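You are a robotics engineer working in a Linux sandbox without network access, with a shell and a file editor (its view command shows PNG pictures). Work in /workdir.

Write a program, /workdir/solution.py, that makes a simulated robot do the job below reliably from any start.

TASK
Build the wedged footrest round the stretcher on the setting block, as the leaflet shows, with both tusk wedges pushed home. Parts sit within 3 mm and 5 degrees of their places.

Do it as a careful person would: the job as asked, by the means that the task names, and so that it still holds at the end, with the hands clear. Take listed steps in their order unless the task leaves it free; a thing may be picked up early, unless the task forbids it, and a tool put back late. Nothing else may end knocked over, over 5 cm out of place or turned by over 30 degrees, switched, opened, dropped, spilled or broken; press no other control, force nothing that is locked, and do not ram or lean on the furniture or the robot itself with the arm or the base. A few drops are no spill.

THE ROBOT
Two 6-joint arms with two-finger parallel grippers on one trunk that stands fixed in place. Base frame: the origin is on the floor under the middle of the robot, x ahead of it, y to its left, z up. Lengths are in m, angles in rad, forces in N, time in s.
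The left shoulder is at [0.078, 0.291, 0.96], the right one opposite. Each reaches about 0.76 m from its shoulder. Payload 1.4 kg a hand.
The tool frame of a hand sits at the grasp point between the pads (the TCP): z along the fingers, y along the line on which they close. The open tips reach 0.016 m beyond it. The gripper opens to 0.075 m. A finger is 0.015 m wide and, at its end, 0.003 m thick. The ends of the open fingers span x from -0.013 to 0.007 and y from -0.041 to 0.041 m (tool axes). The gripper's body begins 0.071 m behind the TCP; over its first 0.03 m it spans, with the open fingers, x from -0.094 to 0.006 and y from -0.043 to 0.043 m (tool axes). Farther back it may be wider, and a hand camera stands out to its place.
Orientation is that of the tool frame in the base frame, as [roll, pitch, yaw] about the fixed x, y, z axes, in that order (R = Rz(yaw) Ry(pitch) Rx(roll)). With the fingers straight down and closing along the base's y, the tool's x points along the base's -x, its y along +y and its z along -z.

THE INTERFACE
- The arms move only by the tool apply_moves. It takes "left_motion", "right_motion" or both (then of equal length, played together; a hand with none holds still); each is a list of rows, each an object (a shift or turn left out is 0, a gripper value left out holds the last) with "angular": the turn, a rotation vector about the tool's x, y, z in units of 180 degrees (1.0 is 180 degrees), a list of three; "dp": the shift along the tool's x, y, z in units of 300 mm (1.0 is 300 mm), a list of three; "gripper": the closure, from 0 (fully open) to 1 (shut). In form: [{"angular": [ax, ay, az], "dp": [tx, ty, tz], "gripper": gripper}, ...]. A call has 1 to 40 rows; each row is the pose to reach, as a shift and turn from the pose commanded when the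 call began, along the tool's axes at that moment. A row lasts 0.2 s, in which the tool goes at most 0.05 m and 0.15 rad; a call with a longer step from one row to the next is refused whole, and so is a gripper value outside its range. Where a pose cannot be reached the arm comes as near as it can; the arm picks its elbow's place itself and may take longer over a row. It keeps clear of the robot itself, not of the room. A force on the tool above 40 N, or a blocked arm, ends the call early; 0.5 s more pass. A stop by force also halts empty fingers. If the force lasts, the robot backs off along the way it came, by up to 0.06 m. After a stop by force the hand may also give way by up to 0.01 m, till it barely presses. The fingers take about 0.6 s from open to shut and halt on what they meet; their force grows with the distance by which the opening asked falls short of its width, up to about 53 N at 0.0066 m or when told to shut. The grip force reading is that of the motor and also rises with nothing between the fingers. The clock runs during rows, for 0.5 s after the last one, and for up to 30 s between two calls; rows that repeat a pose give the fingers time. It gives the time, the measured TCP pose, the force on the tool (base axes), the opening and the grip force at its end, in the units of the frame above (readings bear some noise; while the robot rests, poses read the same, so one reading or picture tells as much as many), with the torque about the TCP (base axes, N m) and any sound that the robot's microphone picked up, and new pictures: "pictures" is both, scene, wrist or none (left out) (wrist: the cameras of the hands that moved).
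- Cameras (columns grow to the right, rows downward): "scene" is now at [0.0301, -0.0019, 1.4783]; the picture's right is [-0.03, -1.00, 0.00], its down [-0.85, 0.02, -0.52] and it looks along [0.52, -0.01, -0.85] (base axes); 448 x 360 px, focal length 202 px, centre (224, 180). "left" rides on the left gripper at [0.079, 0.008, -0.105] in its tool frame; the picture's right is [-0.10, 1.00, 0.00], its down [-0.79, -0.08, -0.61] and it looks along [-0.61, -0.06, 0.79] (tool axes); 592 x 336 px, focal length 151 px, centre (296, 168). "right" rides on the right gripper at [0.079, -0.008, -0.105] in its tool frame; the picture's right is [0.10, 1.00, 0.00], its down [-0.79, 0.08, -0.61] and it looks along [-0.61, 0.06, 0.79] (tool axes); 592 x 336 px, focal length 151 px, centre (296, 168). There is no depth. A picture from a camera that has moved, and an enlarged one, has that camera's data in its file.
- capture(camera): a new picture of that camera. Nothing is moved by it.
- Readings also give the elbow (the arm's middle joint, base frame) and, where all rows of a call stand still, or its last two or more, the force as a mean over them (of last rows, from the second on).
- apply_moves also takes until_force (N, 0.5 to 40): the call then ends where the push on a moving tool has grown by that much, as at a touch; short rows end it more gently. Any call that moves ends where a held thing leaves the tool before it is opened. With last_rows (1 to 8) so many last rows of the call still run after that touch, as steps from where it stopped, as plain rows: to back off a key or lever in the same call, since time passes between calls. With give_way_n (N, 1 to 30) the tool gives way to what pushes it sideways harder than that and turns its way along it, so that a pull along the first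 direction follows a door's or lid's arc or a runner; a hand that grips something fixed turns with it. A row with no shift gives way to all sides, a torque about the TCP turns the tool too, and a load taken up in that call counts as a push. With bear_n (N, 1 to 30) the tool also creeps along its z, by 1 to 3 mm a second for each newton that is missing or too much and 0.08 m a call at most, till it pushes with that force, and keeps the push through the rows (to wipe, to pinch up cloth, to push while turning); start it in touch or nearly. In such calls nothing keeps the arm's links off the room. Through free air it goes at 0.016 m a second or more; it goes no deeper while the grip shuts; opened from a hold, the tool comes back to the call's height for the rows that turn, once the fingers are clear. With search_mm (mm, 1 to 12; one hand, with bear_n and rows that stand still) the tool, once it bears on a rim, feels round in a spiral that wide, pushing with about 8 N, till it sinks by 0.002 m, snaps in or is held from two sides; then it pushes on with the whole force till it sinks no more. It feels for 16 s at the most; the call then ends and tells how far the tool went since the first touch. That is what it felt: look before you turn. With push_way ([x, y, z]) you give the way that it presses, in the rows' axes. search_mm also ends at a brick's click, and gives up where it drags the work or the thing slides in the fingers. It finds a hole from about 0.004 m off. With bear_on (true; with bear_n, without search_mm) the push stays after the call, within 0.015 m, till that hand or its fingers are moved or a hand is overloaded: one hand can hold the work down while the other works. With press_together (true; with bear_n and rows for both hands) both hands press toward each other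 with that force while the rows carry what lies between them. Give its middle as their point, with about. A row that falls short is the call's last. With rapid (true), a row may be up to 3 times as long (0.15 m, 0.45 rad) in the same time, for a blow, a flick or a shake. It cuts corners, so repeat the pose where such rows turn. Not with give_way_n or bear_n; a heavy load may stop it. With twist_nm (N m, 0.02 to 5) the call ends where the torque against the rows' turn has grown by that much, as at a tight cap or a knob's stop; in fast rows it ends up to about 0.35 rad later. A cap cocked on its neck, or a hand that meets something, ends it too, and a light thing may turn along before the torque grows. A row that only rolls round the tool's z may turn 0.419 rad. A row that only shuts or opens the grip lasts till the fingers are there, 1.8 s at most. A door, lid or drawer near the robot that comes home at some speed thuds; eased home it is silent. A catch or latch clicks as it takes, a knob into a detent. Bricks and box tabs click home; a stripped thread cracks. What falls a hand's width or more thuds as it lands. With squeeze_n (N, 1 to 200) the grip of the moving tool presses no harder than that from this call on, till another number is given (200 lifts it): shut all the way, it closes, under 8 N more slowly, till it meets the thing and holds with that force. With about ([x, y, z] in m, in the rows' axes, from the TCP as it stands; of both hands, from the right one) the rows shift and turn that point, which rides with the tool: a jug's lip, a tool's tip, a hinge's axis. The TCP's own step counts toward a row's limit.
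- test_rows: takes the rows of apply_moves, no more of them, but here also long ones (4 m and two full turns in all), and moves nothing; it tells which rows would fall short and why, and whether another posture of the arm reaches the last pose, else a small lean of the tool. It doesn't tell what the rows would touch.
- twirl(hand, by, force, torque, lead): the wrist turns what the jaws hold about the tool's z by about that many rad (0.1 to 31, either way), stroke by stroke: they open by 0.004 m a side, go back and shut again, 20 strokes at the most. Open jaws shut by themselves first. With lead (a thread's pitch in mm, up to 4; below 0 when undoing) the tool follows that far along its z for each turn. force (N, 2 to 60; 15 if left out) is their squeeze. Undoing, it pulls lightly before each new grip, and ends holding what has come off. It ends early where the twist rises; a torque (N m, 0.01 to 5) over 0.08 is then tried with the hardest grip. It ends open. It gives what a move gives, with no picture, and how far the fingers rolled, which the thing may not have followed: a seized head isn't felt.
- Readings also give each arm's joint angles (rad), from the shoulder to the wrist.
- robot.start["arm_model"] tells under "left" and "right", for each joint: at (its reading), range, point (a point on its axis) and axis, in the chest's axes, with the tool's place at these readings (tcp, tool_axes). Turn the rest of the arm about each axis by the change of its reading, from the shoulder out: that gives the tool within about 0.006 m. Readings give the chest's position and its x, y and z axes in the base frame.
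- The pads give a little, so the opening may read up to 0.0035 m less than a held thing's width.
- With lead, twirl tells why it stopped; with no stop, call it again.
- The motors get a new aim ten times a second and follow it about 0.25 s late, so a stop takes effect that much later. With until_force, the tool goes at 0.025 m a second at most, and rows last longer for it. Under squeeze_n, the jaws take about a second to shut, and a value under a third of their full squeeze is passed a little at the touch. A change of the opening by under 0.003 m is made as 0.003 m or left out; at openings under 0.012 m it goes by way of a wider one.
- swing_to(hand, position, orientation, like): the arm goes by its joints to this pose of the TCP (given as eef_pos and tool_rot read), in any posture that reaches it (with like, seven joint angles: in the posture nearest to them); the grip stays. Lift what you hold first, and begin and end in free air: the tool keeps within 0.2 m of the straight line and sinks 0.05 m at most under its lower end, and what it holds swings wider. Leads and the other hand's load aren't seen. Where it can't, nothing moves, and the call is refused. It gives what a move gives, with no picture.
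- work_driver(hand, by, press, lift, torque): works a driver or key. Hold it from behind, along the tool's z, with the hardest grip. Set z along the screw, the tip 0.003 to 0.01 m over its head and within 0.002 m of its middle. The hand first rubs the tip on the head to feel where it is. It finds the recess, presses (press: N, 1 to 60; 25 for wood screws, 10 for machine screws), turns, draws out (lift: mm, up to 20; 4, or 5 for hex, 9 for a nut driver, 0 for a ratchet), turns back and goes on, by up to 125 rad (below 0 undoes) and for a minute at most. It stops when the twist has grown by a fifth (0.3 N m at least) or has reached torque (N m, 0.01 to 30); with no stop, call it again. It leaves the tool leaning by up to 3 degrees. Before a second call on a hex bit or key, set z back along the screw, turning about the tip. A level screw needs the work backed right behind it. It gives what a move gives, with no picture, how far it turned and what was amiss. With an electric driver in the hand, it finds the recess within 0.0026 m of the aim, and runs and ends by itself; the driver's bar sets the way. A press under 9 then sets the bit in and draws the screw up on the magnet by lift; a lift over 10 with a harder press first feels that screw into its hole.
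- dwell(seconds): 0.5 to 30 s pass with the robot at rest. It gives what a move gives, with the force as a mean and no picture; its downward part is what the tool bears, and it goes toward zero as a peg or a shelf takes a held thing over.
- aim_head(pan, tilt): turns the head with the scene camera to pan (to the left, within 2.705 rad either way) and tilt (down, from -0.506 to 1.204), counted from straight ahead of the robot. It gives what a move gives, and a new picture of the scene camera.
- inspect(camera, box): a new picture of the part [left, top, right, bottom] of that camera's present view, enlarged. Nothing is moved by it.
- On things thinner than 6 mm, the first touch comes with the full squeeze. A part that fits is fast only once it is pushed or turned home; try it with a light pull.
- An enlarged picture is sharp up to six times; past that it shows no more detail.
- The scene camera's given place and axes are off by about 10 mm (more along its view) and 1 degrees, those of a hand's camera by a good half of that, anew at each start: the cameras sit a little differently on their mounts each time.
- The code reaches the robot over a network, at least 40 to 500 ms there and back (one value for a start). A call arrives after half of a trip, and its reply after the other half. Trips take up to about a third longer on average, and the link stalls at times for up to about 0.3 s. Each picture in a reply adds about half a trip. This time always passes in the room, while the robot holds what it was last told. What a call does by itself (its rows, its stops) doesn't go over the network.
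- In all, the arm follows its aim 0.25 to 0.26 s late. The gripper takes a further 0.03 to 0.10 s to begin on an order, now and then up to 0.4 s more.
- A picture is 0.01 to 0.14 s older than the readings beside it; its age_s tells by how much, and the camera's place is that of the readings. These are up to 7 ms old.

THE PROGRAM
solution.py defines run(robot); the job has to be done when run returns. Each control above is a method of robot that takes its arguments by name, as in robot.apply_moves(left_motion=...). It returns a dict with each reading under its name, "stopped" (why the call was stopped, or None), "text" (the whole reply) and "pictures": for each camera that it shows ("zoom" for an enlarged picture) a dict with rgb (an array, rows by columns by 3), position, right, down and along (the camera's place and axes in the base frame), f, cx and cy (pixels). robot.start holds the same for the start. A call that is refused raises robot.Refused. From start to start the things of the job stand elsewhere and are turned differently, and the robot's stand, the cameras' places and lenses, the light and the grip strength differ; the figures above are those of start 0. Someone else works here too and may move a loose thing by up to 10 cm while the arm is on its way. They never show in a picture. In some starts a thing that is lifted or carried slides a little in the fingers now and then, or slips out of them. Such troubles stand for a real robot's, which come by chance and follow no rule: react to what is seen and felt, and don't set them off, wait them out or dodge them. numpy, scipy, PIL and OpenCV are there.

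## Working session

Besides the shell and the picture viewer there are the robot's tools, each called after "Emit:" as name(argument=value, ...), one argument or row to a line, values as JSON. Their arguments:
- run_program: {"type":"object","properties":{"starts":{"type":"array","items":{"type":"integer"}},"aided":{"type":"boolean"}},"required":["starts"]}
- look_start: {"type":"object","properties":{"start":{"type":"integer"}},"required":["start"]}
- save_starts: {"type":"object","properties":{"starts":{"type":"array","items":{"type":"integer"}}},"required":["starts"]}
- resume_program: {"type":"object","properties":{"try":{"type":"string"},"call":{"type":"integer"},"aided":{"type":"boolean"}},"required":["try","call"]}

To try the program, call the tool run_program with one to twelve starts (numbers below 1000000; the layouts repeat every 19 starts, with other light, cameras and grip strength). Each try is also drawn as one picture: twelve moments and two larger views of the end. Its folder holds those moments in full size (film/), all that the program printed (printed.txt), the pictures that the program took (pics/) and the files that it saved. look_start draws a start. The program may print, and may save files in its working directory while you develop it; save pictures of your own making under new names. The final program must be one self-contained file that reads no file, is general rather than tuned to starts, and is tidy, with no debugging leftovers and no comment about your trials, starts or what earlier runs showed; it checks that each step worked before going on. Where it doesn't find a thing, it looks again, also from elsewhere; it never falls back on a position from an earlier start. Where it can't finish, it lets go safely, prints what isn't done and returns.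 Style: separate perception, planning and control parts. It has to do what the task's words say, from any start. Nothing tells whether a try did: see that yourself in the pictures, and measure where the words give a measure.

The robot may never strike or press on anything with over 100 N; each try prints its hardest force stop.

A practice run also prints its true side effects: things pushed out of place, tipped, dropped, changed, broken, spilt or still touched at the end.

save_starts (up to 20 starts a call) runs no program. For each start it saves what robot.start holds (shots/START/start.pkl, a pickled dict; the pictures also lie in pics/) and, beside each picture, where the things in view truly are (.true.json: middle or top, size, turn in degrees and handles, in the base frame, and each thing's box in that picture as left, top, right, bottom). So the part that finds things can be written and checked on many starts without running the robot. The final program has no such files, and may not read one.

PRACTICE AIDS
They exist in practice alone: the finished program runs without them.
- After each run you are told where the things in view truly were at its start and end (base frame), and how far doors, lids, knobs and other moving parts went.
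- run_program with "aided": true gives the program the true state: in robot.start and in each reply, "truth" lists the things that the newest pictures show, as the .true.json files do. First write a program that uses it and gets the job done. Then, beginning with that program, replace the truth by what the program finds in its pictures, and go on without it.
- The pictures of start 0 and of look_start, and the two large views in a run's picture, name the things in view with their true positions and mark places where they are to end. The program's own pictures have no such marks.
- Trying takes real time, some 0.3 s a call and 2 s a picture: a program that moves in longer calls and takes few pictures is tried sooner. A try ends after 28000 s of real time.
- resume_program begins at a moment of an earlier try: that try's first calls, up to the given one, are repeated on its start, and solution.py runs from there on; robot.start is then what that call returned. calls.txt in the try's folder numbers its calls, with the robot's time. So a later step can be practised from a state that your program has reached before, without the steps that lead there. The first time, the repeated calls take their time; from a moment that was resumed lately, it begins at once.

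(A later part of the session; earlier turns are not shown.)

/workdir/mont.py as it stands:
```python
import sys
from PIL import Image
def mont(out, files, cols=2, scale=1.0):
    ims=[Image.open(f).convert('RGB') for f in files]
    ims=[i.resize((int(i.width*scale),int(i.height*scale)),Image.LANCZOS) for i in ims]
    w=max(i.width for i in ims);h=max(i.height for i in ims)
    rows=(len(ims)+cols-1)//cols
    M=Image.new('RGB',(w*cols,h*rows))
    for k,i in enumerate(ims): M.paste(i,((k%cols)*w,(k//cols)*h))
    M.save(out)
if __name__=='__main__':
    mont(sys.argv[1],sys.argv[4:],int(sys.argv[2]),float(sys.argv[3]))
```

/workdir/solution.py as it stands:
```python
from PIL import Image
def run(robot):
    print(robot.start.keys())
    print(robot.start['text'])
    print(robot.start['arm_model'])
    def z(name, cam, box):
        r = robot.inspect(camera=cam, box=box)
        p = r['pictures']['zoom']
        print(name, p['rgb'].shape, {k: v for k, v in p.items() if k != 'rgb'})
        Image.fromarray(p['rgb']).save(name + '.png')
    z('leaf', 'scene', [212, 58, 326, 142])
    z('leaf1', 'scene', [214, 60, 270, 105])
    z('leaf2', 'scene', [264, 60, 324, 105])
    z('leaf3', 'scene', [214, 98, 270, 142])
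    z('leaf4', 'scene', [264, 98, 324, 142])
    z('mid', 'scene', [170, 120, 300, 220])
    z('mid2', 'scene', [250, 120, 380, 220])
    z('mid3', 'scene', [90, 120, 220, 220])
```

View /workdir/v/a.png

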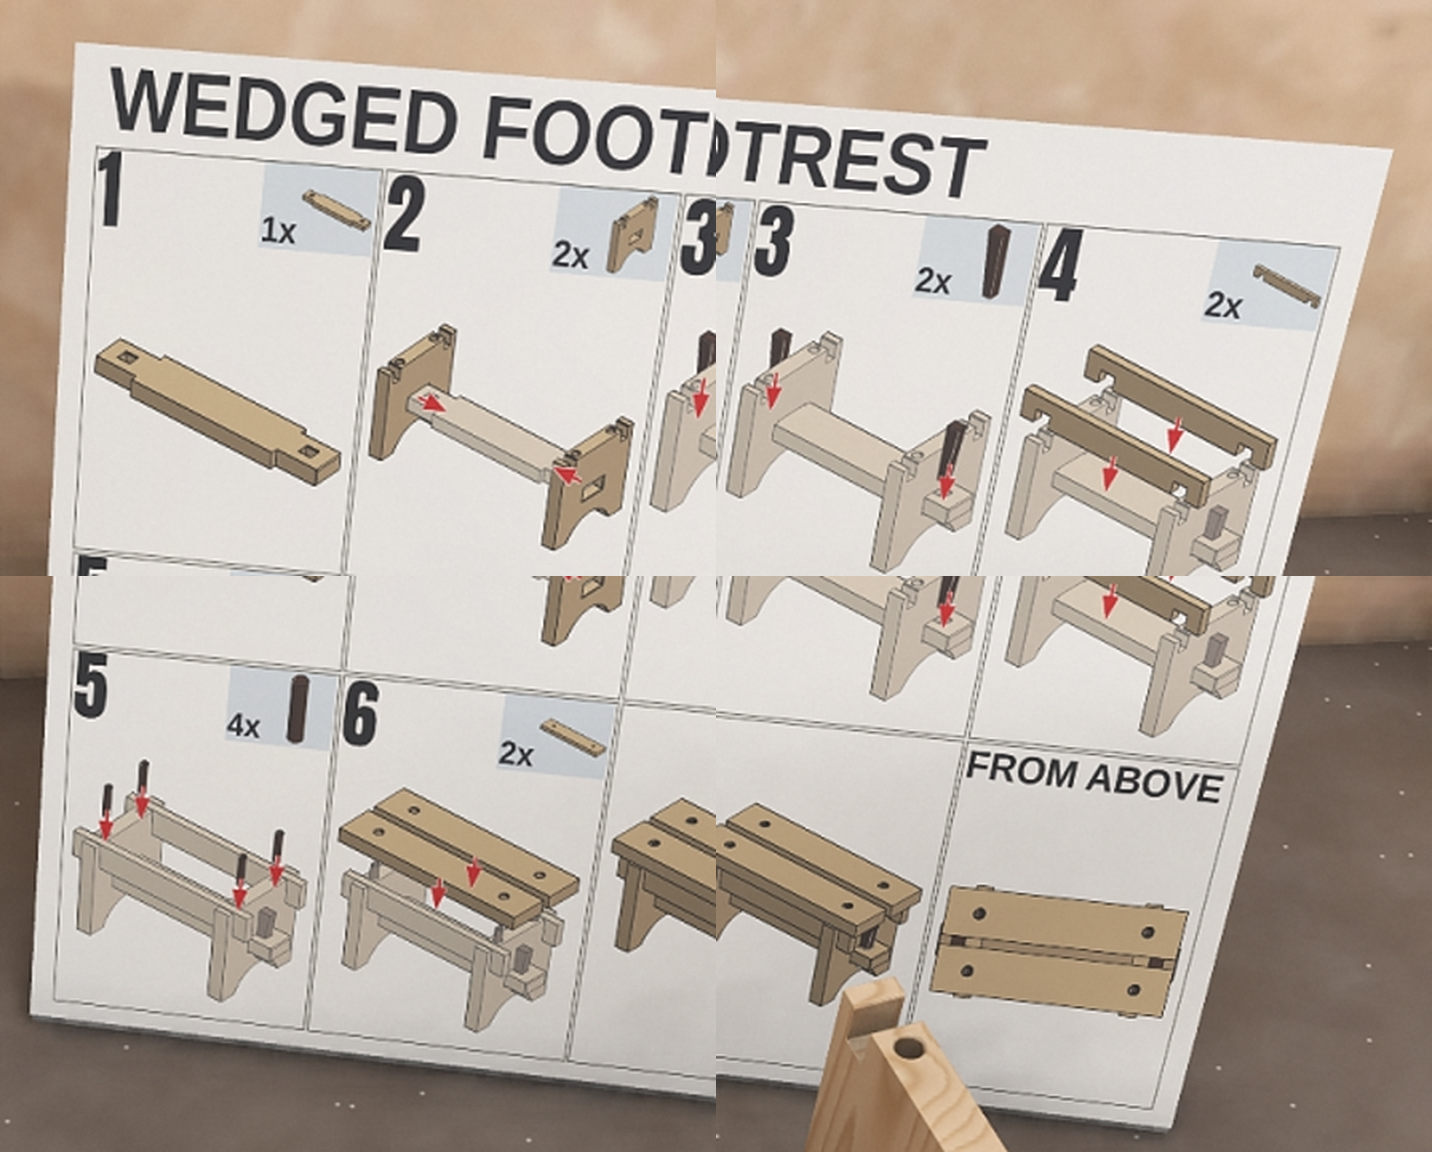

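View /workdir/v/b.png

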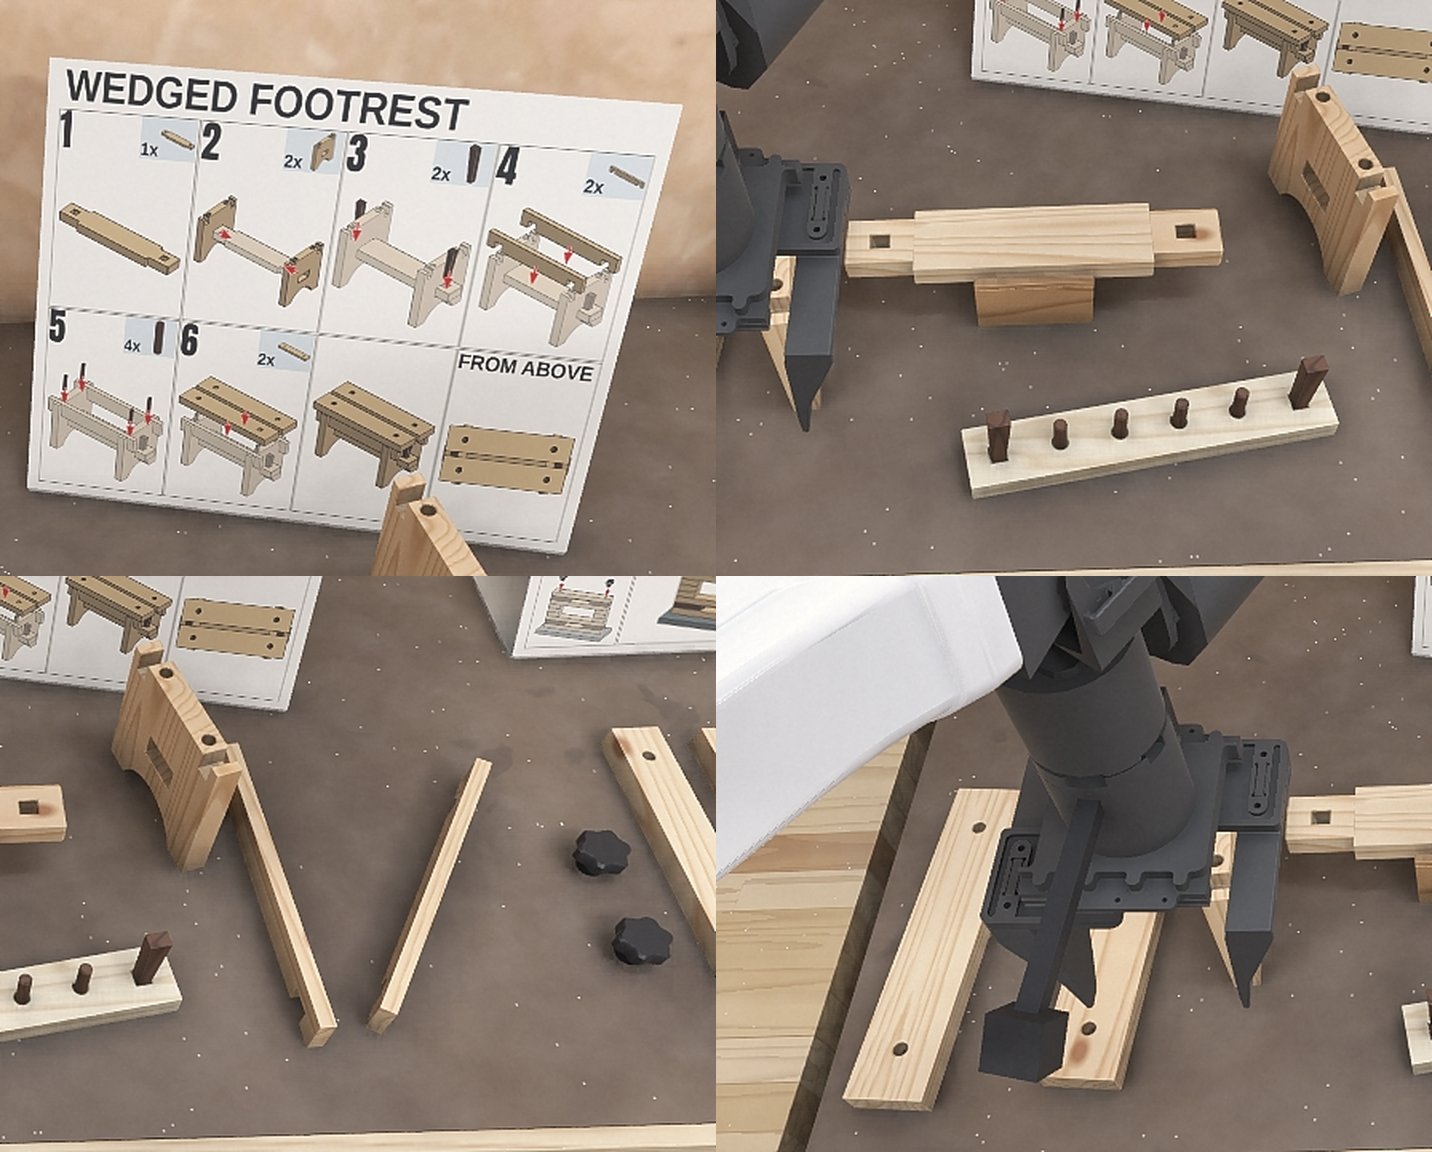

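```bash
cd /workdir; python3 - <<'EOF'
import json,pickle,glob
import numpy as np
for s in range(19):
    th={}
    allt=[]
    for c in ['scene','left','right']:
        for t in json.load(open(f'shots/{s}/pics/000_{c}.true.json'))['things']:
            key=(t['name'],tuple(t['centre']))
            if key not in th: th[key]=t
    st=pickle.load(open(f'shots/{s}/start.pkl','rb'))
    print('---',s,'L',st['left_eef_pos'],'R',st['right_eef_pos'],'chest',st['chest position'],st['head pan, tilt'], st['pictures']['scene']['f'],st['pictures']['left']['f'])
    for k,t in sorted(th.items()):
        if t['name'] in('walnut peg',):continue
        print('   ',t['name'],t['centre'],t['yaw'],t['size'] if s<3 else '', t['tilt'] or '')
EOF
python3 mont.py v/a.png 4 1.0 $(for s in $(seq 0 11); do echo shots/$s/pics/000_scene.png; done);python3 mont.py v/b.png 4 1.0 $(for s in $(seq 12 18); do echo shots/$s/pics/000_scene.png; done)
```

```text
--- 0 L [0.298, 0.154, 1.0091] R [0.2595, -0.4639, 1.0069] chest [-0.0, 0.0, 0.9602] [-0.026, 1.023] 202.5 150.7
    leg board [0.512, 0.18, 0.8] -86.0 [0.02, 0.136, 0.12] 
    leg board [0.6, -0.232, 0.8] -74.0 [0.02, 0.136, 0.12] 
    notched rail [0.499, -0.423, 0.756] 148.0 [0.26, 0.012, 0.032] 
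    notched rail [0.507, -0.302, 0.756] 4.0 [0.26, 0.012, 0.032] 
    peg holder [0.412, -0.08, 0.749] -81.0 [0.27, 0.048, 0.018] 
    star knob [0.446, -0.56, 0.752] 90.0 [0.04, 0.035, 0.025] 
    star knob [0.526, -0.56, 0.752] 90.0 [0.04, 0.035, 0.025] 
    tenoned stretcher [0.551, 0.0, 0.799] -90.0 [0.284, 0.056, 0.018] 
    tread board [0.491, 0.414, 0.749] -4.0 [0.28, 0.058, 0.018] 
    tread board [0.503, 0.277, 0.749] -5.0 [0.28, 0.058, 0.018] 
    tusk wedge [0.395, 0.027, 0.777] -81.0 [0.016, 0.012, 0.064] 
    tusk wedge [0.43, -0.194, 0.777] -81.0 [0.016, 0.012, 0.064] 
--- 1 L [0.3204, 0.2312, 1.0091] R [0.2687, -0.0586, 1.0087] chest [-0.0, -0.0002, 0.9599] [0.105, 1.105] 197.2 150.7
    leaflet [0.689, -0.089, 0.873] -99.0 [0.42, 0.193, 0.265] 
    leg board [0.429, 0.239, 0.8] -106.0 [0.02, 0.136, 0.12] 
    leg board [0.473, -0.19, 0.8] -69.0 [0.02, 0.136, 0.12] 
    notched rail [0.344, -0.264, 0.756] 8.0 [0.26, 0.012, 0.032] 
    notched rail [0.359, -0.359, 0.756] 162.0 [0.26, 0.012, 0.032] 
    peg holder [0.329, -0.063, 0.749] -95.0 [0.27, 0.048, 0.018] 
    tenoned stretcher [0.451, 0.05, 0.799] -90.0 [0.284, 0.056, 0.018] 
    tread board [0.375, 0.437, 0.749] 8.0 [0.28, 0.058, 0.018] 
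    tread board [0.41, 0.337, 0.749] -3.0 [0.28, 0.058, 0.018] 
    tusk wedge [0.32, -0.177, 0.777] -95.0 [0.016, 0.012, 0.064] 
    tusk wedge [0.338, 0.046, 0.777] -95.0 [0.016, 0.012, 0.064] 
--- 2 L [0.2946, 0.2637, 1.0091] R [0.3068, -0.2986, 1.009] chest [-0.0001, 0.0002, 0.9601] [0.309, 1.124] 169.8 150.7
    leg board [0.296, 0.305, 0.8] -84.0 [0.02, 0.136, 0.12] 
    leg board [0.448, -0.079, 0.8] -99.0 [0.02, 0.136, 0.12] 
    notched rail [0.343, -0.167, 0.756] 8.0 [0.26, 0.012, 0.032] 
    notched rail [0.477, -0.232, 0.756] -1.0 [0.26, 0.012, 0.032] 
    peg holder [0.298, 0.092, 0.749] -78.0 [0.27, 0.048, 0.018] 
    star knob [0.296, -0.46, 0.752] 90.0 [0.04, 0.035, 0.025] 
    star knob [0.376, -0.46, 0.752] 90.0 [0.04, 0.035, 0.025] 
    tenoned stretcher [0.401, 0.1, 0.799] -90.0 [0.284, 0.056, 0.018] 
    tread board [0.315, 0.37, 0.749] -1.0 [0.28, 0.058, 0.018] 
    tread board [0.399, 0.516, 0.749] 4.0 [0.28, 0.058, 0.018] 
    tusk wedge [0.276, 0.199, 0.777] -78.0 [0.016, 0.012, 0.064] 
    tusk wedge [0.321, -0.02, 0.777] -78.0 [0.016, 0.012, 0.064] 
--- 3 L [0.3086, 0.1276, 1.0093] R [0.3097, -0.1286, 1.0089] chest [-0.0, 0.0, 0.9601] [-0.206, 1.0] 212.7 150.7
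    leg board [0.563, -0.381, 0.8] -80.0  
    leg board [0.567, 0.029, 0.8] -94.0  
    notched rail [0.389, -0.435, 0.756] 59.0  
    notched rail [0.609, -0.158, 0.756] 101.0  
    peg holder [0.407, -0.084, 0.749] -82.0  
    tenoned stretcher [0.551, -0.15, 0.799] -90.0  
    tread board [0.481, 0.113, 0.749] -5.0  
    tread board [0.5, 0.25, 0.749] 6.0  
    tusk wedge [0.391, 0.024, 0.777] -82.0  
    tusk wedge [0.424, -0.198, 0.777] -82.0  
--- 4 L [0.2966, 0.2614, 1.0088] R [0.2728, -0.0281, 1.009] chest [-0.0001, 0.0001, 0.9601] [0.18, 1.031] 230.0 150.7
    leg board [0.439, 0.296, 0.8] -100.0  
    leg board [0.605, -0.113, 0.8] -61.0  
    notched rail [0.437, -0.225, 0.756] 165.0  
    notched rail [0.463, -0.335, 0.756] -173.0  
    peg holder [0.382, 0.103, 0.749] -99.0  
    tenoned stretcher [0.501, 0.1, 0.799] -90.0  
    tread board [0.421, 0.393, 0.749] -8.0  
    tread board [0.437, 0.497, 0.749] 179.0  
    tusk wedge [0.364, -0.01, 0.777] -99.0  
    tusk wedge [0.399, 0.211, 0.777] -99.0  
--- 5 L [0.3065, 0.1318, 1.0095] R [0.2558, -0.0957, 1.0088] chest [-0.0001, 0.0, 0.9601] [0.019, 1.096] 230.1 150.7
    leg board [0.42, 0.233, 0.8] -88.0  
    leg board [0.427, -0.135, 0.8] -79.0  
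    notched rail [0.373, -0.253, 0.756] 11.0  
    notched rail [0.397, -0.389, 0.756] -169.0  
    peg holder [0.287, -0.019, 0.749] -77.0  
    tenoned stretcher [0.451, 0.05, 0.799] -90.0  
    tread board [0.49, 0.319, 0.749] -5.0  
    tread board [0.525, 0.435, 0.749] 9.0  
    tusk wedge [0.262, 0.087, 0.777] -77.0  
    tusk wedge [0.313, -0.131, 0.777] -77.0  
--- 6 L [0.2546, 0.1, 1.0089] R [0.3021, -0.143, 1.009] chest [0.0, -0.0, 0.9601] [-0.099, 1.129] 200.5 150.7
    leaflet [0.661, -0.052, 0.873] -75.0  
    leg board [0.387, 0.146, 0.8] -89.0  
    leg board [0.406, -0.252, 0.8] -87.0  
    notched rail [0.402, -0.345, 0.756] 17.0  
    notched rail [0.413, -0.469, 0.756] -177.0  
    peg holder [0.275, -0.013, 0.749] -122.0  
    tenoned stretcher [0.401, -0.05, 0.799] -90.0  
    tread board [0.338, 0.206, 0.749] 2.0  
    tread board [0.347, 0.351, 0.749] 7.0  
    tusk wedge [0.215, -0.111, 0.777] -122.0  
    tusk wedge [0.333, 0.079, 0.777] -122.0  
--- 7 L [0.3037, 0.1406, 1.0092] R [0.2682, -0.4572, 1.0077] chest [-0.0002, 0.0001, 0.96] [0.023, 1.023] 169.6 150.7
    leg board [0.452, 0.23, 0.8] -98.0  
    leg board [0.555, -0.211, 0.8] -98.0  
    notched rail [0.446, -0.275, 0.756] 0.0  
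    notched rail [0.519, -0.409, 0.756] 47.0  
    seat slat [0.449, -0.633, 0.75] 1.0  
    star knob [0.396, -0.56, 0.752] 90.0  
    star knob [0.476, -0.56, 0.752] 90.0  
    tenoned stretcher [0.501, 0.0, 0.799] -90.0  
    tread board [0.416, 0.344, 0.749] 20.0  
    tread board [0.528, 0.112, 0.749] 5.0  
    tusk wedge [0.338, -0.223, 0.777] -101.0  
    tusk wedge [0.382, -0.004, 0.777] -101.0  
--- 8 L [0.3002, 0.1443, 1.0088] R [0.3038, -0.1394, 1.0087] chest [0.0001, 0.0001, 0.9598] [0.075, 1.054] 203.7 150.7
    leg board [0.443, 0.186, 0.8] -100.0  
    leg board [0.466, -0.184, 0.8] -91.0  
    notched rail [0.418, -0.244, 0.756] 9.0  
    notched rail [0.626, -0.427, 0.756] 86.0  
    peg holder [0.328, -0.052, 0.749] -88.0  
    tenoned stretcher [0.501, 0.0, 0.799] -90.0  
    tread board [0.414, 0.345, 0.749] -5.0  
    tread board [0.423, 0.255, 0.749] 0.0  
    tusk wedge [0.324, 0.057, 0.777] -88.0  
    tusk wedge [0.333, -0.166, 0.777] -88.0  
--- 9 L [0.2679, 0.059, 1.0093] R [0.3382, -0.2513, 1.0091] chest [-0.0, 0.0001, 0.96] [-0.175, 1.042] 173.9 150.7
    leaflet [0.737, -0.178, 0.873] -85.0  
    leg board [0.497, -0.28, 0.8] -98.0  
    leg board [0.534, 0.109, 0.8] -105.0  
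    notched rail [0.378, -0.371, 0.756] -12.0  
    notched rail [0.423, -0.528, 0.756] 21.0  
    peg holder [0.311, -0.097, 0.749] -64.0  
    tenoned stretcher [0.451, -0.1, 0.799] -90.0  
    tread board [0.403, 0.19, 0.749] 0.0  
    tread board [0.475, 0.292, 0.749] -11.0  
    tusk wedge [0.262, 0.001, 0.777] -64.0  
    tusk wedge [0.362, -0.2, 0.777] -64.0  
--- 10 L [0.2974, 0.1502, 1.0093] R [0.2606, -0.0842, 1.0089] chest [-0.0001, -0.0, 0.96] [0.002, 1.079] 228.4 150.7
    leg board [0.445, 0.198, 0.8] -90.0  
    leg board [0.496, -0.204, 0.8] -94.0  
    notched rail [0.349, -0.309, 0.756] -9.0  
    notched rail [0.527, -0.419, 0.756] 160.0  
    peg holder [0.334, 0.025, 0.749] -118.0  
    tenoned stretcher [0.451, 0.0, 0.799] -90.0  
    tread board [0.377, 0.279, 0.749] -2.0  
    tread board [0.443, 0.405, 0.749] -11.0  
    tusk wedge [0.281, -0.077, 0.777] -118.0  
    tusk wedge [0.384, 0.122, 0.777] -118.0  
--- 11 L [0.2892, 0.1681, 1.0087] R [0.2652, -0.0624, 1.0091] chest [0.0, -0.0001, 0.9601] [0.014, 1.059] 231.1 150.7
    leg board [0.371, 0.199, 0.8] -88.0  
    leg board [0.41, -0.175, 0.8] -62.0  
    notched rail [0.409, -0.276, 0.756] 175.0  
    notched rail [0.514, -0.402, 0.756] 20.0  
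    peg holder [0.383, 0.037, 0.749] -91.0  
    tenoned stretcher [0.501, 0.05, 0.799] -90.0  
    tread board [0.467, 0.332, 0.749] -10.0  
    tread board [0.515, 0.433, 0.749] 179.0  
    tusk wedge [0.381, -0.078, 0.777] -91.0  
    tusk wedge [0.385, 0.146, 0.777] -91.0  
--- 12 L [0.291, 0.1616, 1.0091] R [0.2596, -0.0872, 1.0087] chest [-0.0, 0.0001, 0.96] [-0.045, 0.977] 214.6 150.7
    leg board [0.555, -0.235, 0.8] -52.0  
    leg board [0.654, 0.176, 0.8] -86.0  
    notched rail [0.465, -0.028, 0.756] -91.0  
    notched rail [0.479, -0.382, 0.756] -153.0  
    peg holder [0.383, 0.065, 0.749] -93.0  
    tenoned stretcher [0.551, 0.0, 0.799] -90.0  
    tread board [0.491, 0.293, 0.749] 0.0  
    tread board [0.563, 0.37, 0.749] 0.0  
    tusk wedge [0.377, -0.049, 0.777] -93.0  
    tusk wedge [0.389, 0.174, 0.777] -93.0  
--- 13 L [0.2826, 0.1805, 1.009] R [0.2596, -0.0871, 1.009] chest [0.0001, -0.0002, 0.9601] [0.145, 1.044] 214.3 150.7
    leg board [0.423, 0.247, 0.8] -76.0  
    leg board [0.555, -0.164, 0.8] -74.0  
    notched rail [0.415, -0.243, 0.756] -8.0  
    notched rail [0.495, -0.322, 0.756] 180.0  
    peg holder [0.372, 0.035, 0.749] -70.0  
    tenoned stretcher [0.501, 0.05, 0.799] -90.0  
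    tread board [0.446, 0.322, 0.749] 0.0  
    tread board [0.453, 0.441, 0.749] -9.0  
    tusk wedge [0.335, 0.138, 0.777] -70.0  
    tusk wedge [0.412, -0.073, 0.777] -70.0  
--- 14 L [0.2561, 0.0964, 1.0095] R [0.3046, -0.1395, 1.0088] chest [0.0002, -0.0, 0.9601] [-0.023, 0.991] 176.4 150.7
    leg board [0.508, -0.287, 0.8] -57.0  
    leg board [0.599, 0.147, 0.8] -84.0  
    notched rail [0.454, 0.012, 0.756] 95.0  
    notched rail [0.509, -0.391, 0.756] 1.0  
    peg holder [0.345, -0.044, 0.749] -91.0  
    tenoned stretcher [0.551, -0.05, 0.799] -90.0  
    tread board [0.449, 0.229, 0.749] 3.0  
    tread board [0.484, 0.32, 0.749] -5.0  
    tusk wedge [0.342, -0.159, 0.777] -91.0  
    tusk wedge [0.348, 0.065, 0.777] -91.0  
--- 15 L [0.297, 0.1512, 1.0092] R [0.2985, -0.1483, 1.0116] chest [-0.0001, -0.0, 0.9601] [-0.115, 1.093] 226.1 150.7
    leg board [0.464, -0.257, 0.8] -84.0  
    leg board [0.519, 0.177, 0.8] -89.0  
    notched rail [0.35, -0.447, 0.756] -18.0  
    notched rail [0.431, -0.331, 0.756] -12.0  
    peg holder [0.33, -0.102, 0.749] -91.0  
    tenoned stretcher [0.451, -0.05, 0.799] -90.0  
    tread board [0.381, 0.265, 0.749] -175.0  
    tread board [0.436, 0.366, 0.749] -5.0  
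    tusk wedge [0.328, -0.217, 0.777] -91.0  
    tusk wedge [0.332, 0.007, 0.777] -91.0  
--- 16 L [0.2595, 0.0901, 1.0092] R [0.2549, -0.1001, 1.0088] chest [-0.0001, -0.0001, 0.9598] [-0.129, 1.112] 181.0 150.7
    leg board [0.338, -0.304, 0.8] -73.0  
    leg board [0.453, 0.077, 0.8] -96.0  
    notched rail [0.406, -0.225, 0.756] 12.0  
    notched rail [0.474, -0.415, 0.756] -2.0  
    peg holder [0.331, -0.009, 0.749] -85.0  
    tenoned stretcher [0.451, -0.1, 0.799] -90.0  
    tread board [0.377, 0.181, 0.749] -2.0  
    tread board [0.378, 0.268, 0.749] -2.0  
    tusk wedge [0.322, 0.099, 0.777] -85.0  
    tusk wedge [0.341, -0.124, 0.777] -85.0  
--- 17 L [0.3291, 0.2866, 1.009] R [0.2645, -0.0649, 1.0086] chest [0.0001, 0.0, 0.9599] [0.15, 0.995] 181.1 150.7
    leg board [0.553, 0.275, 0.8] -85.0  
    leg board [0.618, -0.077, 0.8] -98.0  
    notched rail [0.5, -0.364, 0.756] 11.0  
    notched rail [0.536, -0.221, 0.756] 180.0  
    peg holder [0.354, 0.167, 0.749] -94.0  
    tenoned stretcher [0.551, 0.1, 0.799] -90.0  
    tread board [0.505, 0.529, 0.749] -5.0  
    tread board [0.532, 0.389, 0.749] 15.0  
    tusk wedge [0.347, 0.052, 0.777] -94.0  
    tusk wedge [0.361, 0.276, 0.777] -94.0  
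--- 18 L [0.3021, 0.146, 1.0091] R [0.2577, -0.0891, 1.0092] chest [0.0, -0.0, 0.9601] [0.093, 1.08] 185.2 150.7
    leaflet [0.646, -0.217, 0.873] -89.0  
    leg board [0.466, -0.206, 0.8] -54.0  
    leg board [0.513, 0.176, 0.8] -95.0  
    notched rail [0.329, -0.365, 0.756] 176.0  
    notched rail [0.381, -0.307, 0.756] 6.0  
    peg holder [0.221, -0.117, 0.749] -87.0  
    tenoned stretcher [0.401, 0.0, 0.799] -90.0  
    tread board [0.322, 0.363, 0.749] 175.0  
    tread board [0.398, 0.266, 0.749] 3.0  
    tusk wedge [0.216, -0.008, 0.777] -87.0  
    tusk wedge [0.227, -0.232, 0.777] -87.0  
```

View /workdir/v/a.png

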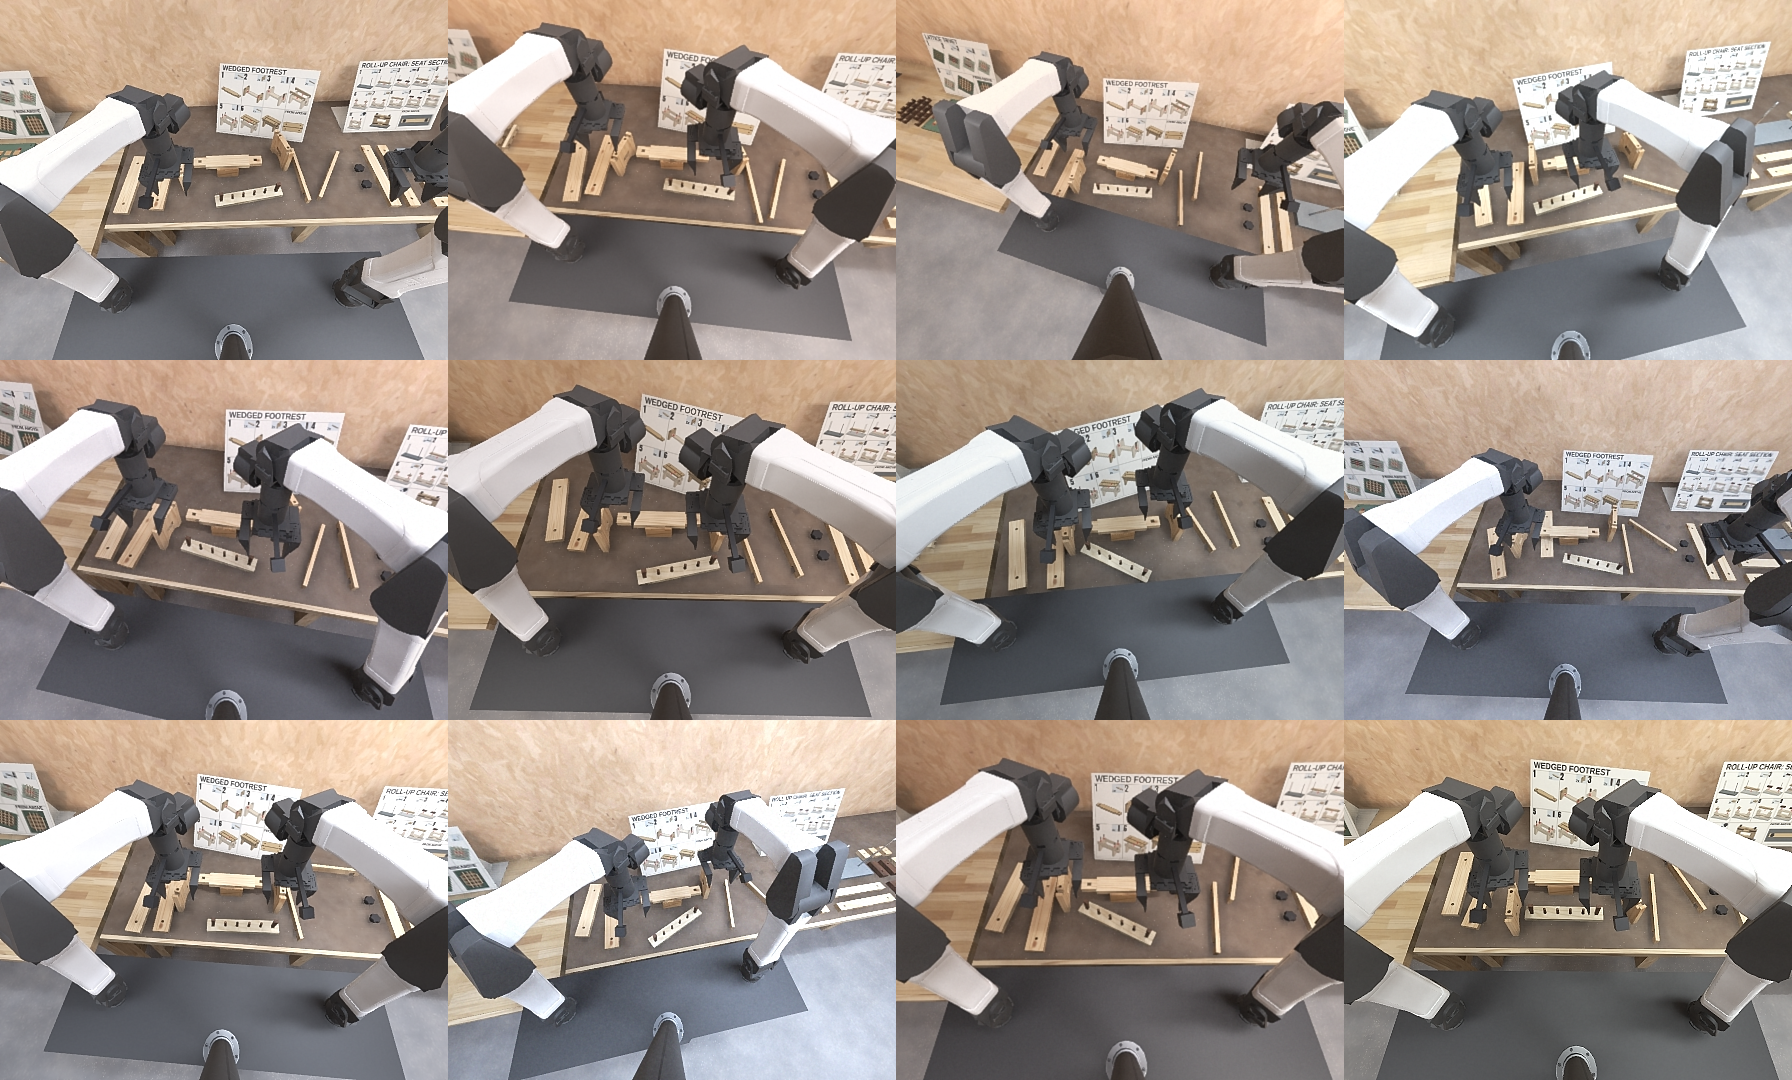

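View /workdir/v/b.png

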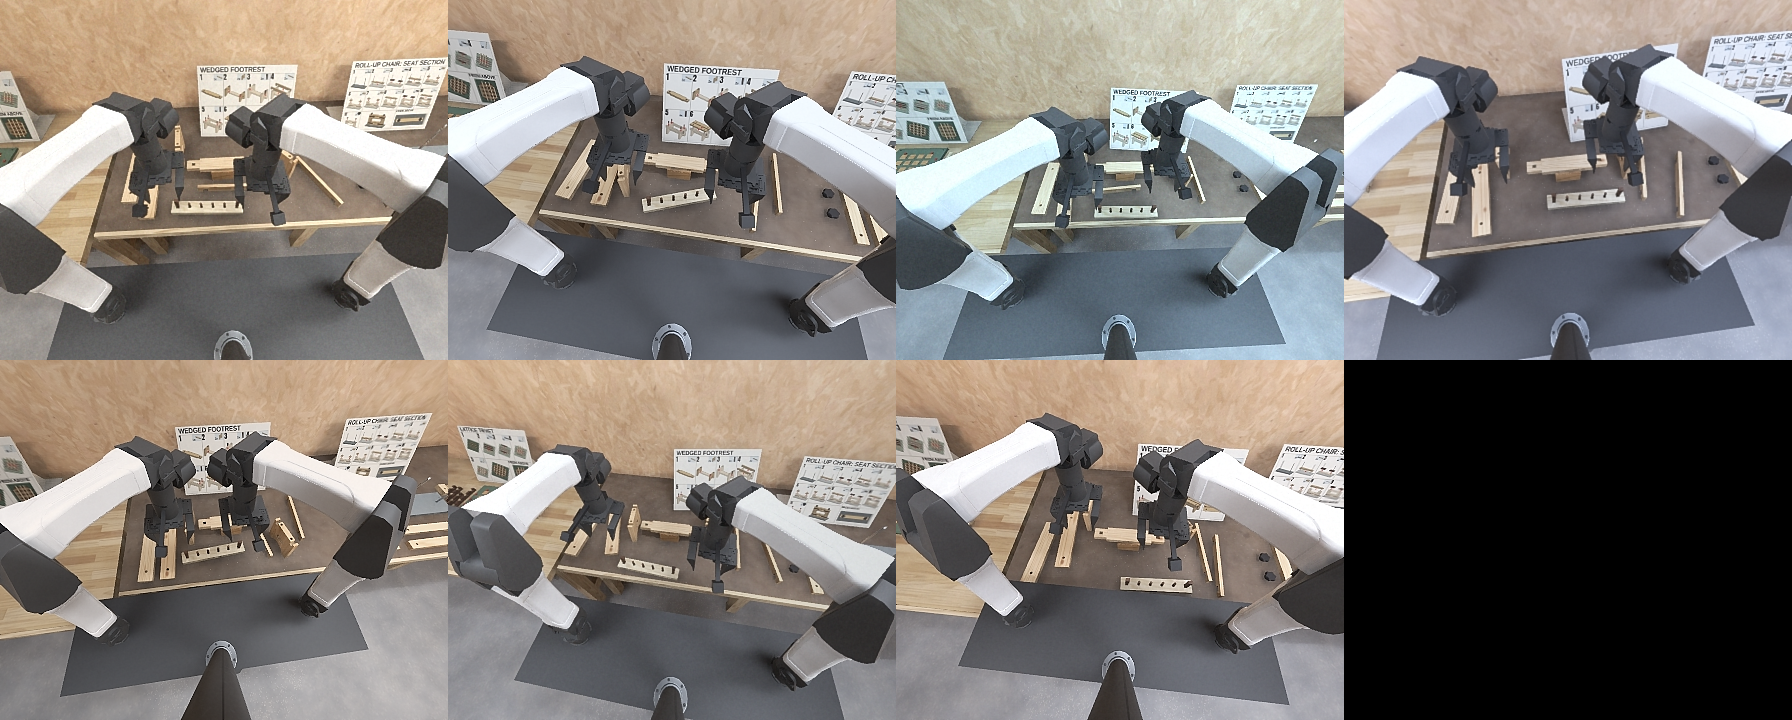

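```bash
mkdir -p /workdir/dev; cd /workdir/dev; cat > base0.py <<'EOF'
import numpy as np, pickle, time
from scipy.spatial.transform import Rotation as Rot
np.set_printoptions(precision=4, suppress=True, linewidth=160)
def rv(v): return Rot.from_rotvec(v).as_matrix()
def logR(R): return Rot.from_matrix(R).as_rotvec()
def T_(R,p):
    T=np.eye(4);T[:3,:3]=R;T[:3,3]=p;return T
DOWN=np.diag([-1.,1.,-1.])
def ori(yaw=0,tilt=0,roll=0):
    return rv([0,0,np.radians(yaw)])@rv([np.radians(roll),0,0])@rv([0,-np.radians(tilt),0])@DOWN
class Dev:
    def __init__(s,robot):
        s.r=robot; s.last=robot.start; s.log=[]; s.n=0
        s.cmd={h:s.meas(h) for h in('left','right')}
        s.rec('start',{},robot.start)
    def meas(s,h,r=None):
        r=r or s.last
        return T_(Rot.from_euler('xyz',r[h+'_tool_rot']).as_matrix(),r[h+'_eef_pos'])
    def rec(s,name,kw,r):
        d={k:v for k,v in r.items() if k!='pictures'}
        d['pictures']={c:{k:v for k,v in p.items() if k!='rgb'} for c,p in (r.get('pictures') or {}).items()}
        s.log.append(dict(n=s.n,name=name,kw=kw,r=d,cmd={h:s.cmd[h].copy() for h in s.cmd}))
    def call(s,name,**kw):
        r=getattr(s.r,name)(**kw); s.n+=1
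        if 'left_eef_pos' in r: s.last=r
        s.rec(name,kw,r)
        return r
    def save(s): pickle.dump(s.log,open('log.pkl','wb'))
    def rows(s,h,T,n,grip=None):
        C=s.cmd[h]; dp=C[:3,:3].T@(T[:3,3]-C[:3,3]); w=logR(C[:3,:3].T@T[:3,:3])
        out=[]
        for i in range(1,n+1):
            row={'dp':list(map(float,dp*i/n/0.3)),'angular':list(map(float,w*i/n/np.pi))}
            if grip is not None: row['gripper']=grip
            out.append(row)
        return out
    def move(s,left=None,right=None,step=0.03,grip=None,nmin=1,hold=0,**kw):
        tg={h:T for h,T in(('left',left),('right',right)) if T is not None}
        n=nmin
        for h,T in tg.items():
            C=s.cmd[h]
            n=max(n,int(np.ceil(np.linalg.norm(T[:3,3]-C[:3,3])/step)),int(np.ceil(np.linalg.norm(logR(C[:3,:3].T@T[:3,:3]))/0.12)))
        a={}
        for h,T in tg.items():
            rows=s.rows(h,T,n,grip); a[h+'_motion']=rows+[rows[-1]]*hold
            s.cmd[h]=T.copy()
        r=s.call('apply_moves',**a,**kw)
        for h in tg:
            M=s.meas(h);C=s.cmd[h]
            print(s.n,h,'t',r['clock'],'cmd',C[:3,3],'err mm',np.round((M[:3,3]-C[:3,3])*1e3,1),'deg',np.round(np.degrees(logR(M[:3,:3]@C[:3,:3].T)),2),'F',r[h+'_wrist_force'],'w',r[h+'_grip_width'],r['stopped'] or '')
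        return r
    def zoom(s,cam,u,v,k):
        W,H=(448,360) if cam=='scene' else (592,336)
        w,h=W/k,H/k
        l=min(max(u-w/2,0),W-w);t=min(max(v-h/2,0),H-h)
        return s.call('inspect',camera=cam,box=[l,t,l+w,t+h])
EOF
cat > e1.py <<'EOF'
def run(robot):
    d=Dev(robot)
    try:
        t0=time.time()
        r=d.move(left=T_(ori(60),[0.15,0.55,1.0]),right=T_(ori(-60),[0.15,-0.55,1.0]),pictures='both')
        print(r['text']); print(time.time()-t0)
        r=d.call('capture',camera='scene'); print(r['text'], r.keys()); print(time.time()-t0)
        for u,v in [(185,170),(228,165),(283,150),(250,195),(305,180),(150,185)]:
            r=d.zoom('scene',u,v,5)
        print(r['text'], r.keys()); print(time.time()-t0)
        d.move(left=T_(ori(0,20),[0.40,0.2,0.95]))
        for dx in [0.001]*6+[-0.001]*6:
            T=d.cmd['left'].copy();T[0,3]+=dx;d.move(left=T)
        for dx in [0.001]*6+[-0.001]*6:
            T=d.cmd['left'].copy();T[1,3]+=dx;d.move(left=T)
        for dx in [0.001]*6+[-0.001]*6:
            T=d.cmd['left'].copy();T[2,3]+=dx;d.move(left=T)
        print(time.time()-t0)
        r=d.move(left=T_(ori(-40,20),[0.46,0.20,0.90]),pictures='both')
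        d.zoom('left',296,168,2)
        d.zoom('scene',190,150,4)
        r=d.move(left=T_(ori(-80,0),[0.48,0.22,0.90]),pictures='both')
        d.zoom('left',296,168,2)
        d.zoom('scene',190,150,4)
        r=d.move(left=T_(ori(0,20),[0.48,0.10,0.92]),pictures='both')
        d.zoom('left',296,110,2)
        r=d.move(left=T_(ori(0,0),[0.40,0.03,0.87]),pictures='both')
        d.zoom('left',296,100,3)
        print(r['text'])
        print(r.get('truth'))
    finally:
        d.save()
EOF
cat base0.py e1.py > ../solution.py
```

```text
(no output)
```

Emit:
run_program(
  starts=[0],
  aided=true,
)

```text
start 0: the program ran to its end; ended at 53 s after 55 calls; force stops 0; side effects: none; picture: runs/003_start0/film.png
truly, at the start (base frame, m): leg board middle [0.512, 0.18, 0.8], turned -86.0 degrees; tusk wedge middle [0.395, 0.027, 0.777], turned -81.0 degrees; notched rail middle [0.507, -0.302, 0.756], turned 4.0 degrees; tread board middle [0.503, 0.277, 0.749], turned -5.0 degrees; leg board middle [0.6, -0.232, 0.8], turned -74.0 degrees; tusk wedge middle [0.43, -0.194, 0.777], turned -81.0 degrees; notched rail middle [0.499, -0.423, 0.756], turned 148.0 degrees; tread board middle [0.491, 0.414, 0.749], turned -4.0 degrees; walnut peg middle [0.401, -0.015, 0.766], turned -81.0 degrees; walnut peg middle [0.409, -0.059, 0.766], turned -81.0 degrees; walnut peg middle [0.416, -0.102, 0.766], turned -81.0 degrees; walnut peg middle [0.423, -0.145, 0.766], turned -81.0 degrees; star knob middle [0.446, -0.56, 0.752], turned 90.0 degrees; tenoned stretcher middle [0.551, 0.0, 0.799], turned -90.0 degrees; peg holder middle [0.412, -0.08, 0.749], turned -81.0 degrees; star knob middle [0.526, -0.56, 0.752], turned 90.0 degrees
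truly, at the end (base frame, m): leg board middle [0.512, 0.18, 0.8], turned -86.0 degrees; tusk wedge middle [0.395, 0.027, 0.777], turned -81.0 degrees; notched rail middle [0.507, -0.302, 0.756], turned 4.0 degrees; tread board middle [0.503, 0.277, 0.749], turned -5.0 degrees; leg board middle [0.6, -0.232, 0.8], turned -74.0 degrees; tusk wedge middle [0.43, -0.194, 0.777], turned -81.0 degrees; notched rail middle [0.499, -0.423, 0.756], turned 148.0 degrees; tread board middle [0.491, 0.414, 0.749], turned -4.0 degrees; walnut peg middle [0.401, -0.015, 0.766], turned -81.0 degrees; walnut peg middle [0.409, -0.059, 0.766], turned -81.0 degrees; walnut peg middle [0.416, -0.102, 0.766], turned -81.0 degrees; walnut peg middle [0.423, -0.145, 0.766], turned -81.0 degrees; peg holder middle [0.412, -0.08, 0.749], turned -81.0 degrees; tenoned stretcher middle [0.551, 0.0, 0.799], turned -90.0 degrees; star knob middle [0.446, -0.56, 0.752], turned 90.0 degrees; seat slat middle [0.499, -0.633, 0.75], turned 1.0 degrees
1.573, -0.157]
right_elbow: [0.0809, -0.353, 1.2211]
left joints allow a turn about the tool's z of: [2.793, -1.396]
chest position: [-0.0, 0.0, 0.9602]
chest axes: [[1.0, 0.0, 0.0], [0.0, 1.0, 0.0], [0.0, 0.0, 1.0]]
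head pan, tilt: [-0.026, 1.023]
[{'name': 'leg board', 'centre': [0.512, 0.18, 0.8], 'size': [0.02, 0.136, 0.12], 'yaw': -86.0, 'tilt': 0, 'foot_top_z': [0.74, 0.86]}, {'name': 'tusk wedge', 'centre': [0.395, 0.027, 0.777], 'size': [0.016, 0.012, 0.064], 'yaw': -81.0, 'tilt': 0, 'foot_top_z': [0.745, 0.809]}, {'name': 'notched rail', 'centre': [0.507, -0.302, 0.756], 'size': [0.26, 0.012, 0.032], 'yaw': 4.0, 'tilt': 0, 'foot_top_z': [0.74, 0.772]}, {'name': 'tread board', 'centre': [0.503, 0.277, 0.749], 'size': [0.28, 0.058, 0.018], 'yaw': -5.0, 'tilt': 0, 'foot_top_z': [0.74, 0.758]}, {'name': 'leg board', 'centre': [0.6, -0.232, 0.8], 'size': [0.02, 0.136, 0.12], 'yaw': -74.0, 'tilt': 0, 'foot_top_z': [0.74, 0.86]}, {'name': 'tusk wedge', 'centre': [0.43, -0.194, 0.777], 'size': [0.016, 0.012, 0.064], 'yaw': -81.0, 'tilt': 0, 'foot_top_z': [0.745, 0.809]}, {'name': 'notched rail', 'centre': [0.499, -0.423, 0.756], 'size': [0.26, 0.012, 0.032], 'yaw': 148.0, 'tilt': 0, 'foot_top_z': [0.74, 0.772]}, {'name': 'tread board', 'centre': [0.491, 0.414, 0.749], 'size': [0.28, 0.058, 0.018], 'yaw': -4.0, 'tilt': 0, 'foot_top_z': [0.74, 0.758]}, {'name': 'walnut peg', 'centre': [0.401, -0.015, 0.766], 'size': [0.01, 0.01, 0.04], 'yaw': -81.0, 'tilt': 0, 'foot_top_z': [0.746, 0.786]}, {'name': 'walnut peg', 'centre': [0.409, -0.059, 0.766], 'size': [0.01, 0.01, 0.04], 'yaw': -81.0, 'tilt': 0, 'foot_top_z': [0.746, 0.786]}, {'name': 'walnut peg', 'centre': [0.416, -0.102, 0.766], 'size': [0.01, 0.01, 0.04], 'yaw': -81.0, 'tilt': 0, 'foot_top_z': [0.746, 0.786]}, {'name': 'walnut peg', 'centre': [0.423, -0.145, 0.766], 'size': [0.01, 0.01, 0.04], 'yaw': -81.0, 'tilt': 0, 'foot_top_z': [0.746, 0.786]}, {'name': 'peg holder', 'centre': [0.412, -0.08, 0.749], 'size': [0.27, 0.048, 0.018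], 'yaw': -81.0, 'tilt': 0, 'foot_top_z': [0.74, 0.758]}, {'name': 'tenoned stretcher', 'centre': [0.551, 0.0, 0.799], 'size': [0.284, 0.056, 0.018], 'yaw': -90.0, 'tilt': 0, 'foot_top_z': [0.79, 0.808]}, {'name': 'star knob', 'centre': [0.446, -0.56, 0.752], 'size': [0.04, 0.035, 0.025], 'yaw': 90.0, 'tilt': 0, 'foot_top_z': [0.74, 0.765]}, {'name': 'seat slat', 'centre': [0.499, -0.633, 0.75], 'size': [0.3, 0.038, 0.02], 'yaw': 1.0, 'tilt': 0, 'foot_top_z': [0.74, 0.76]}]
```

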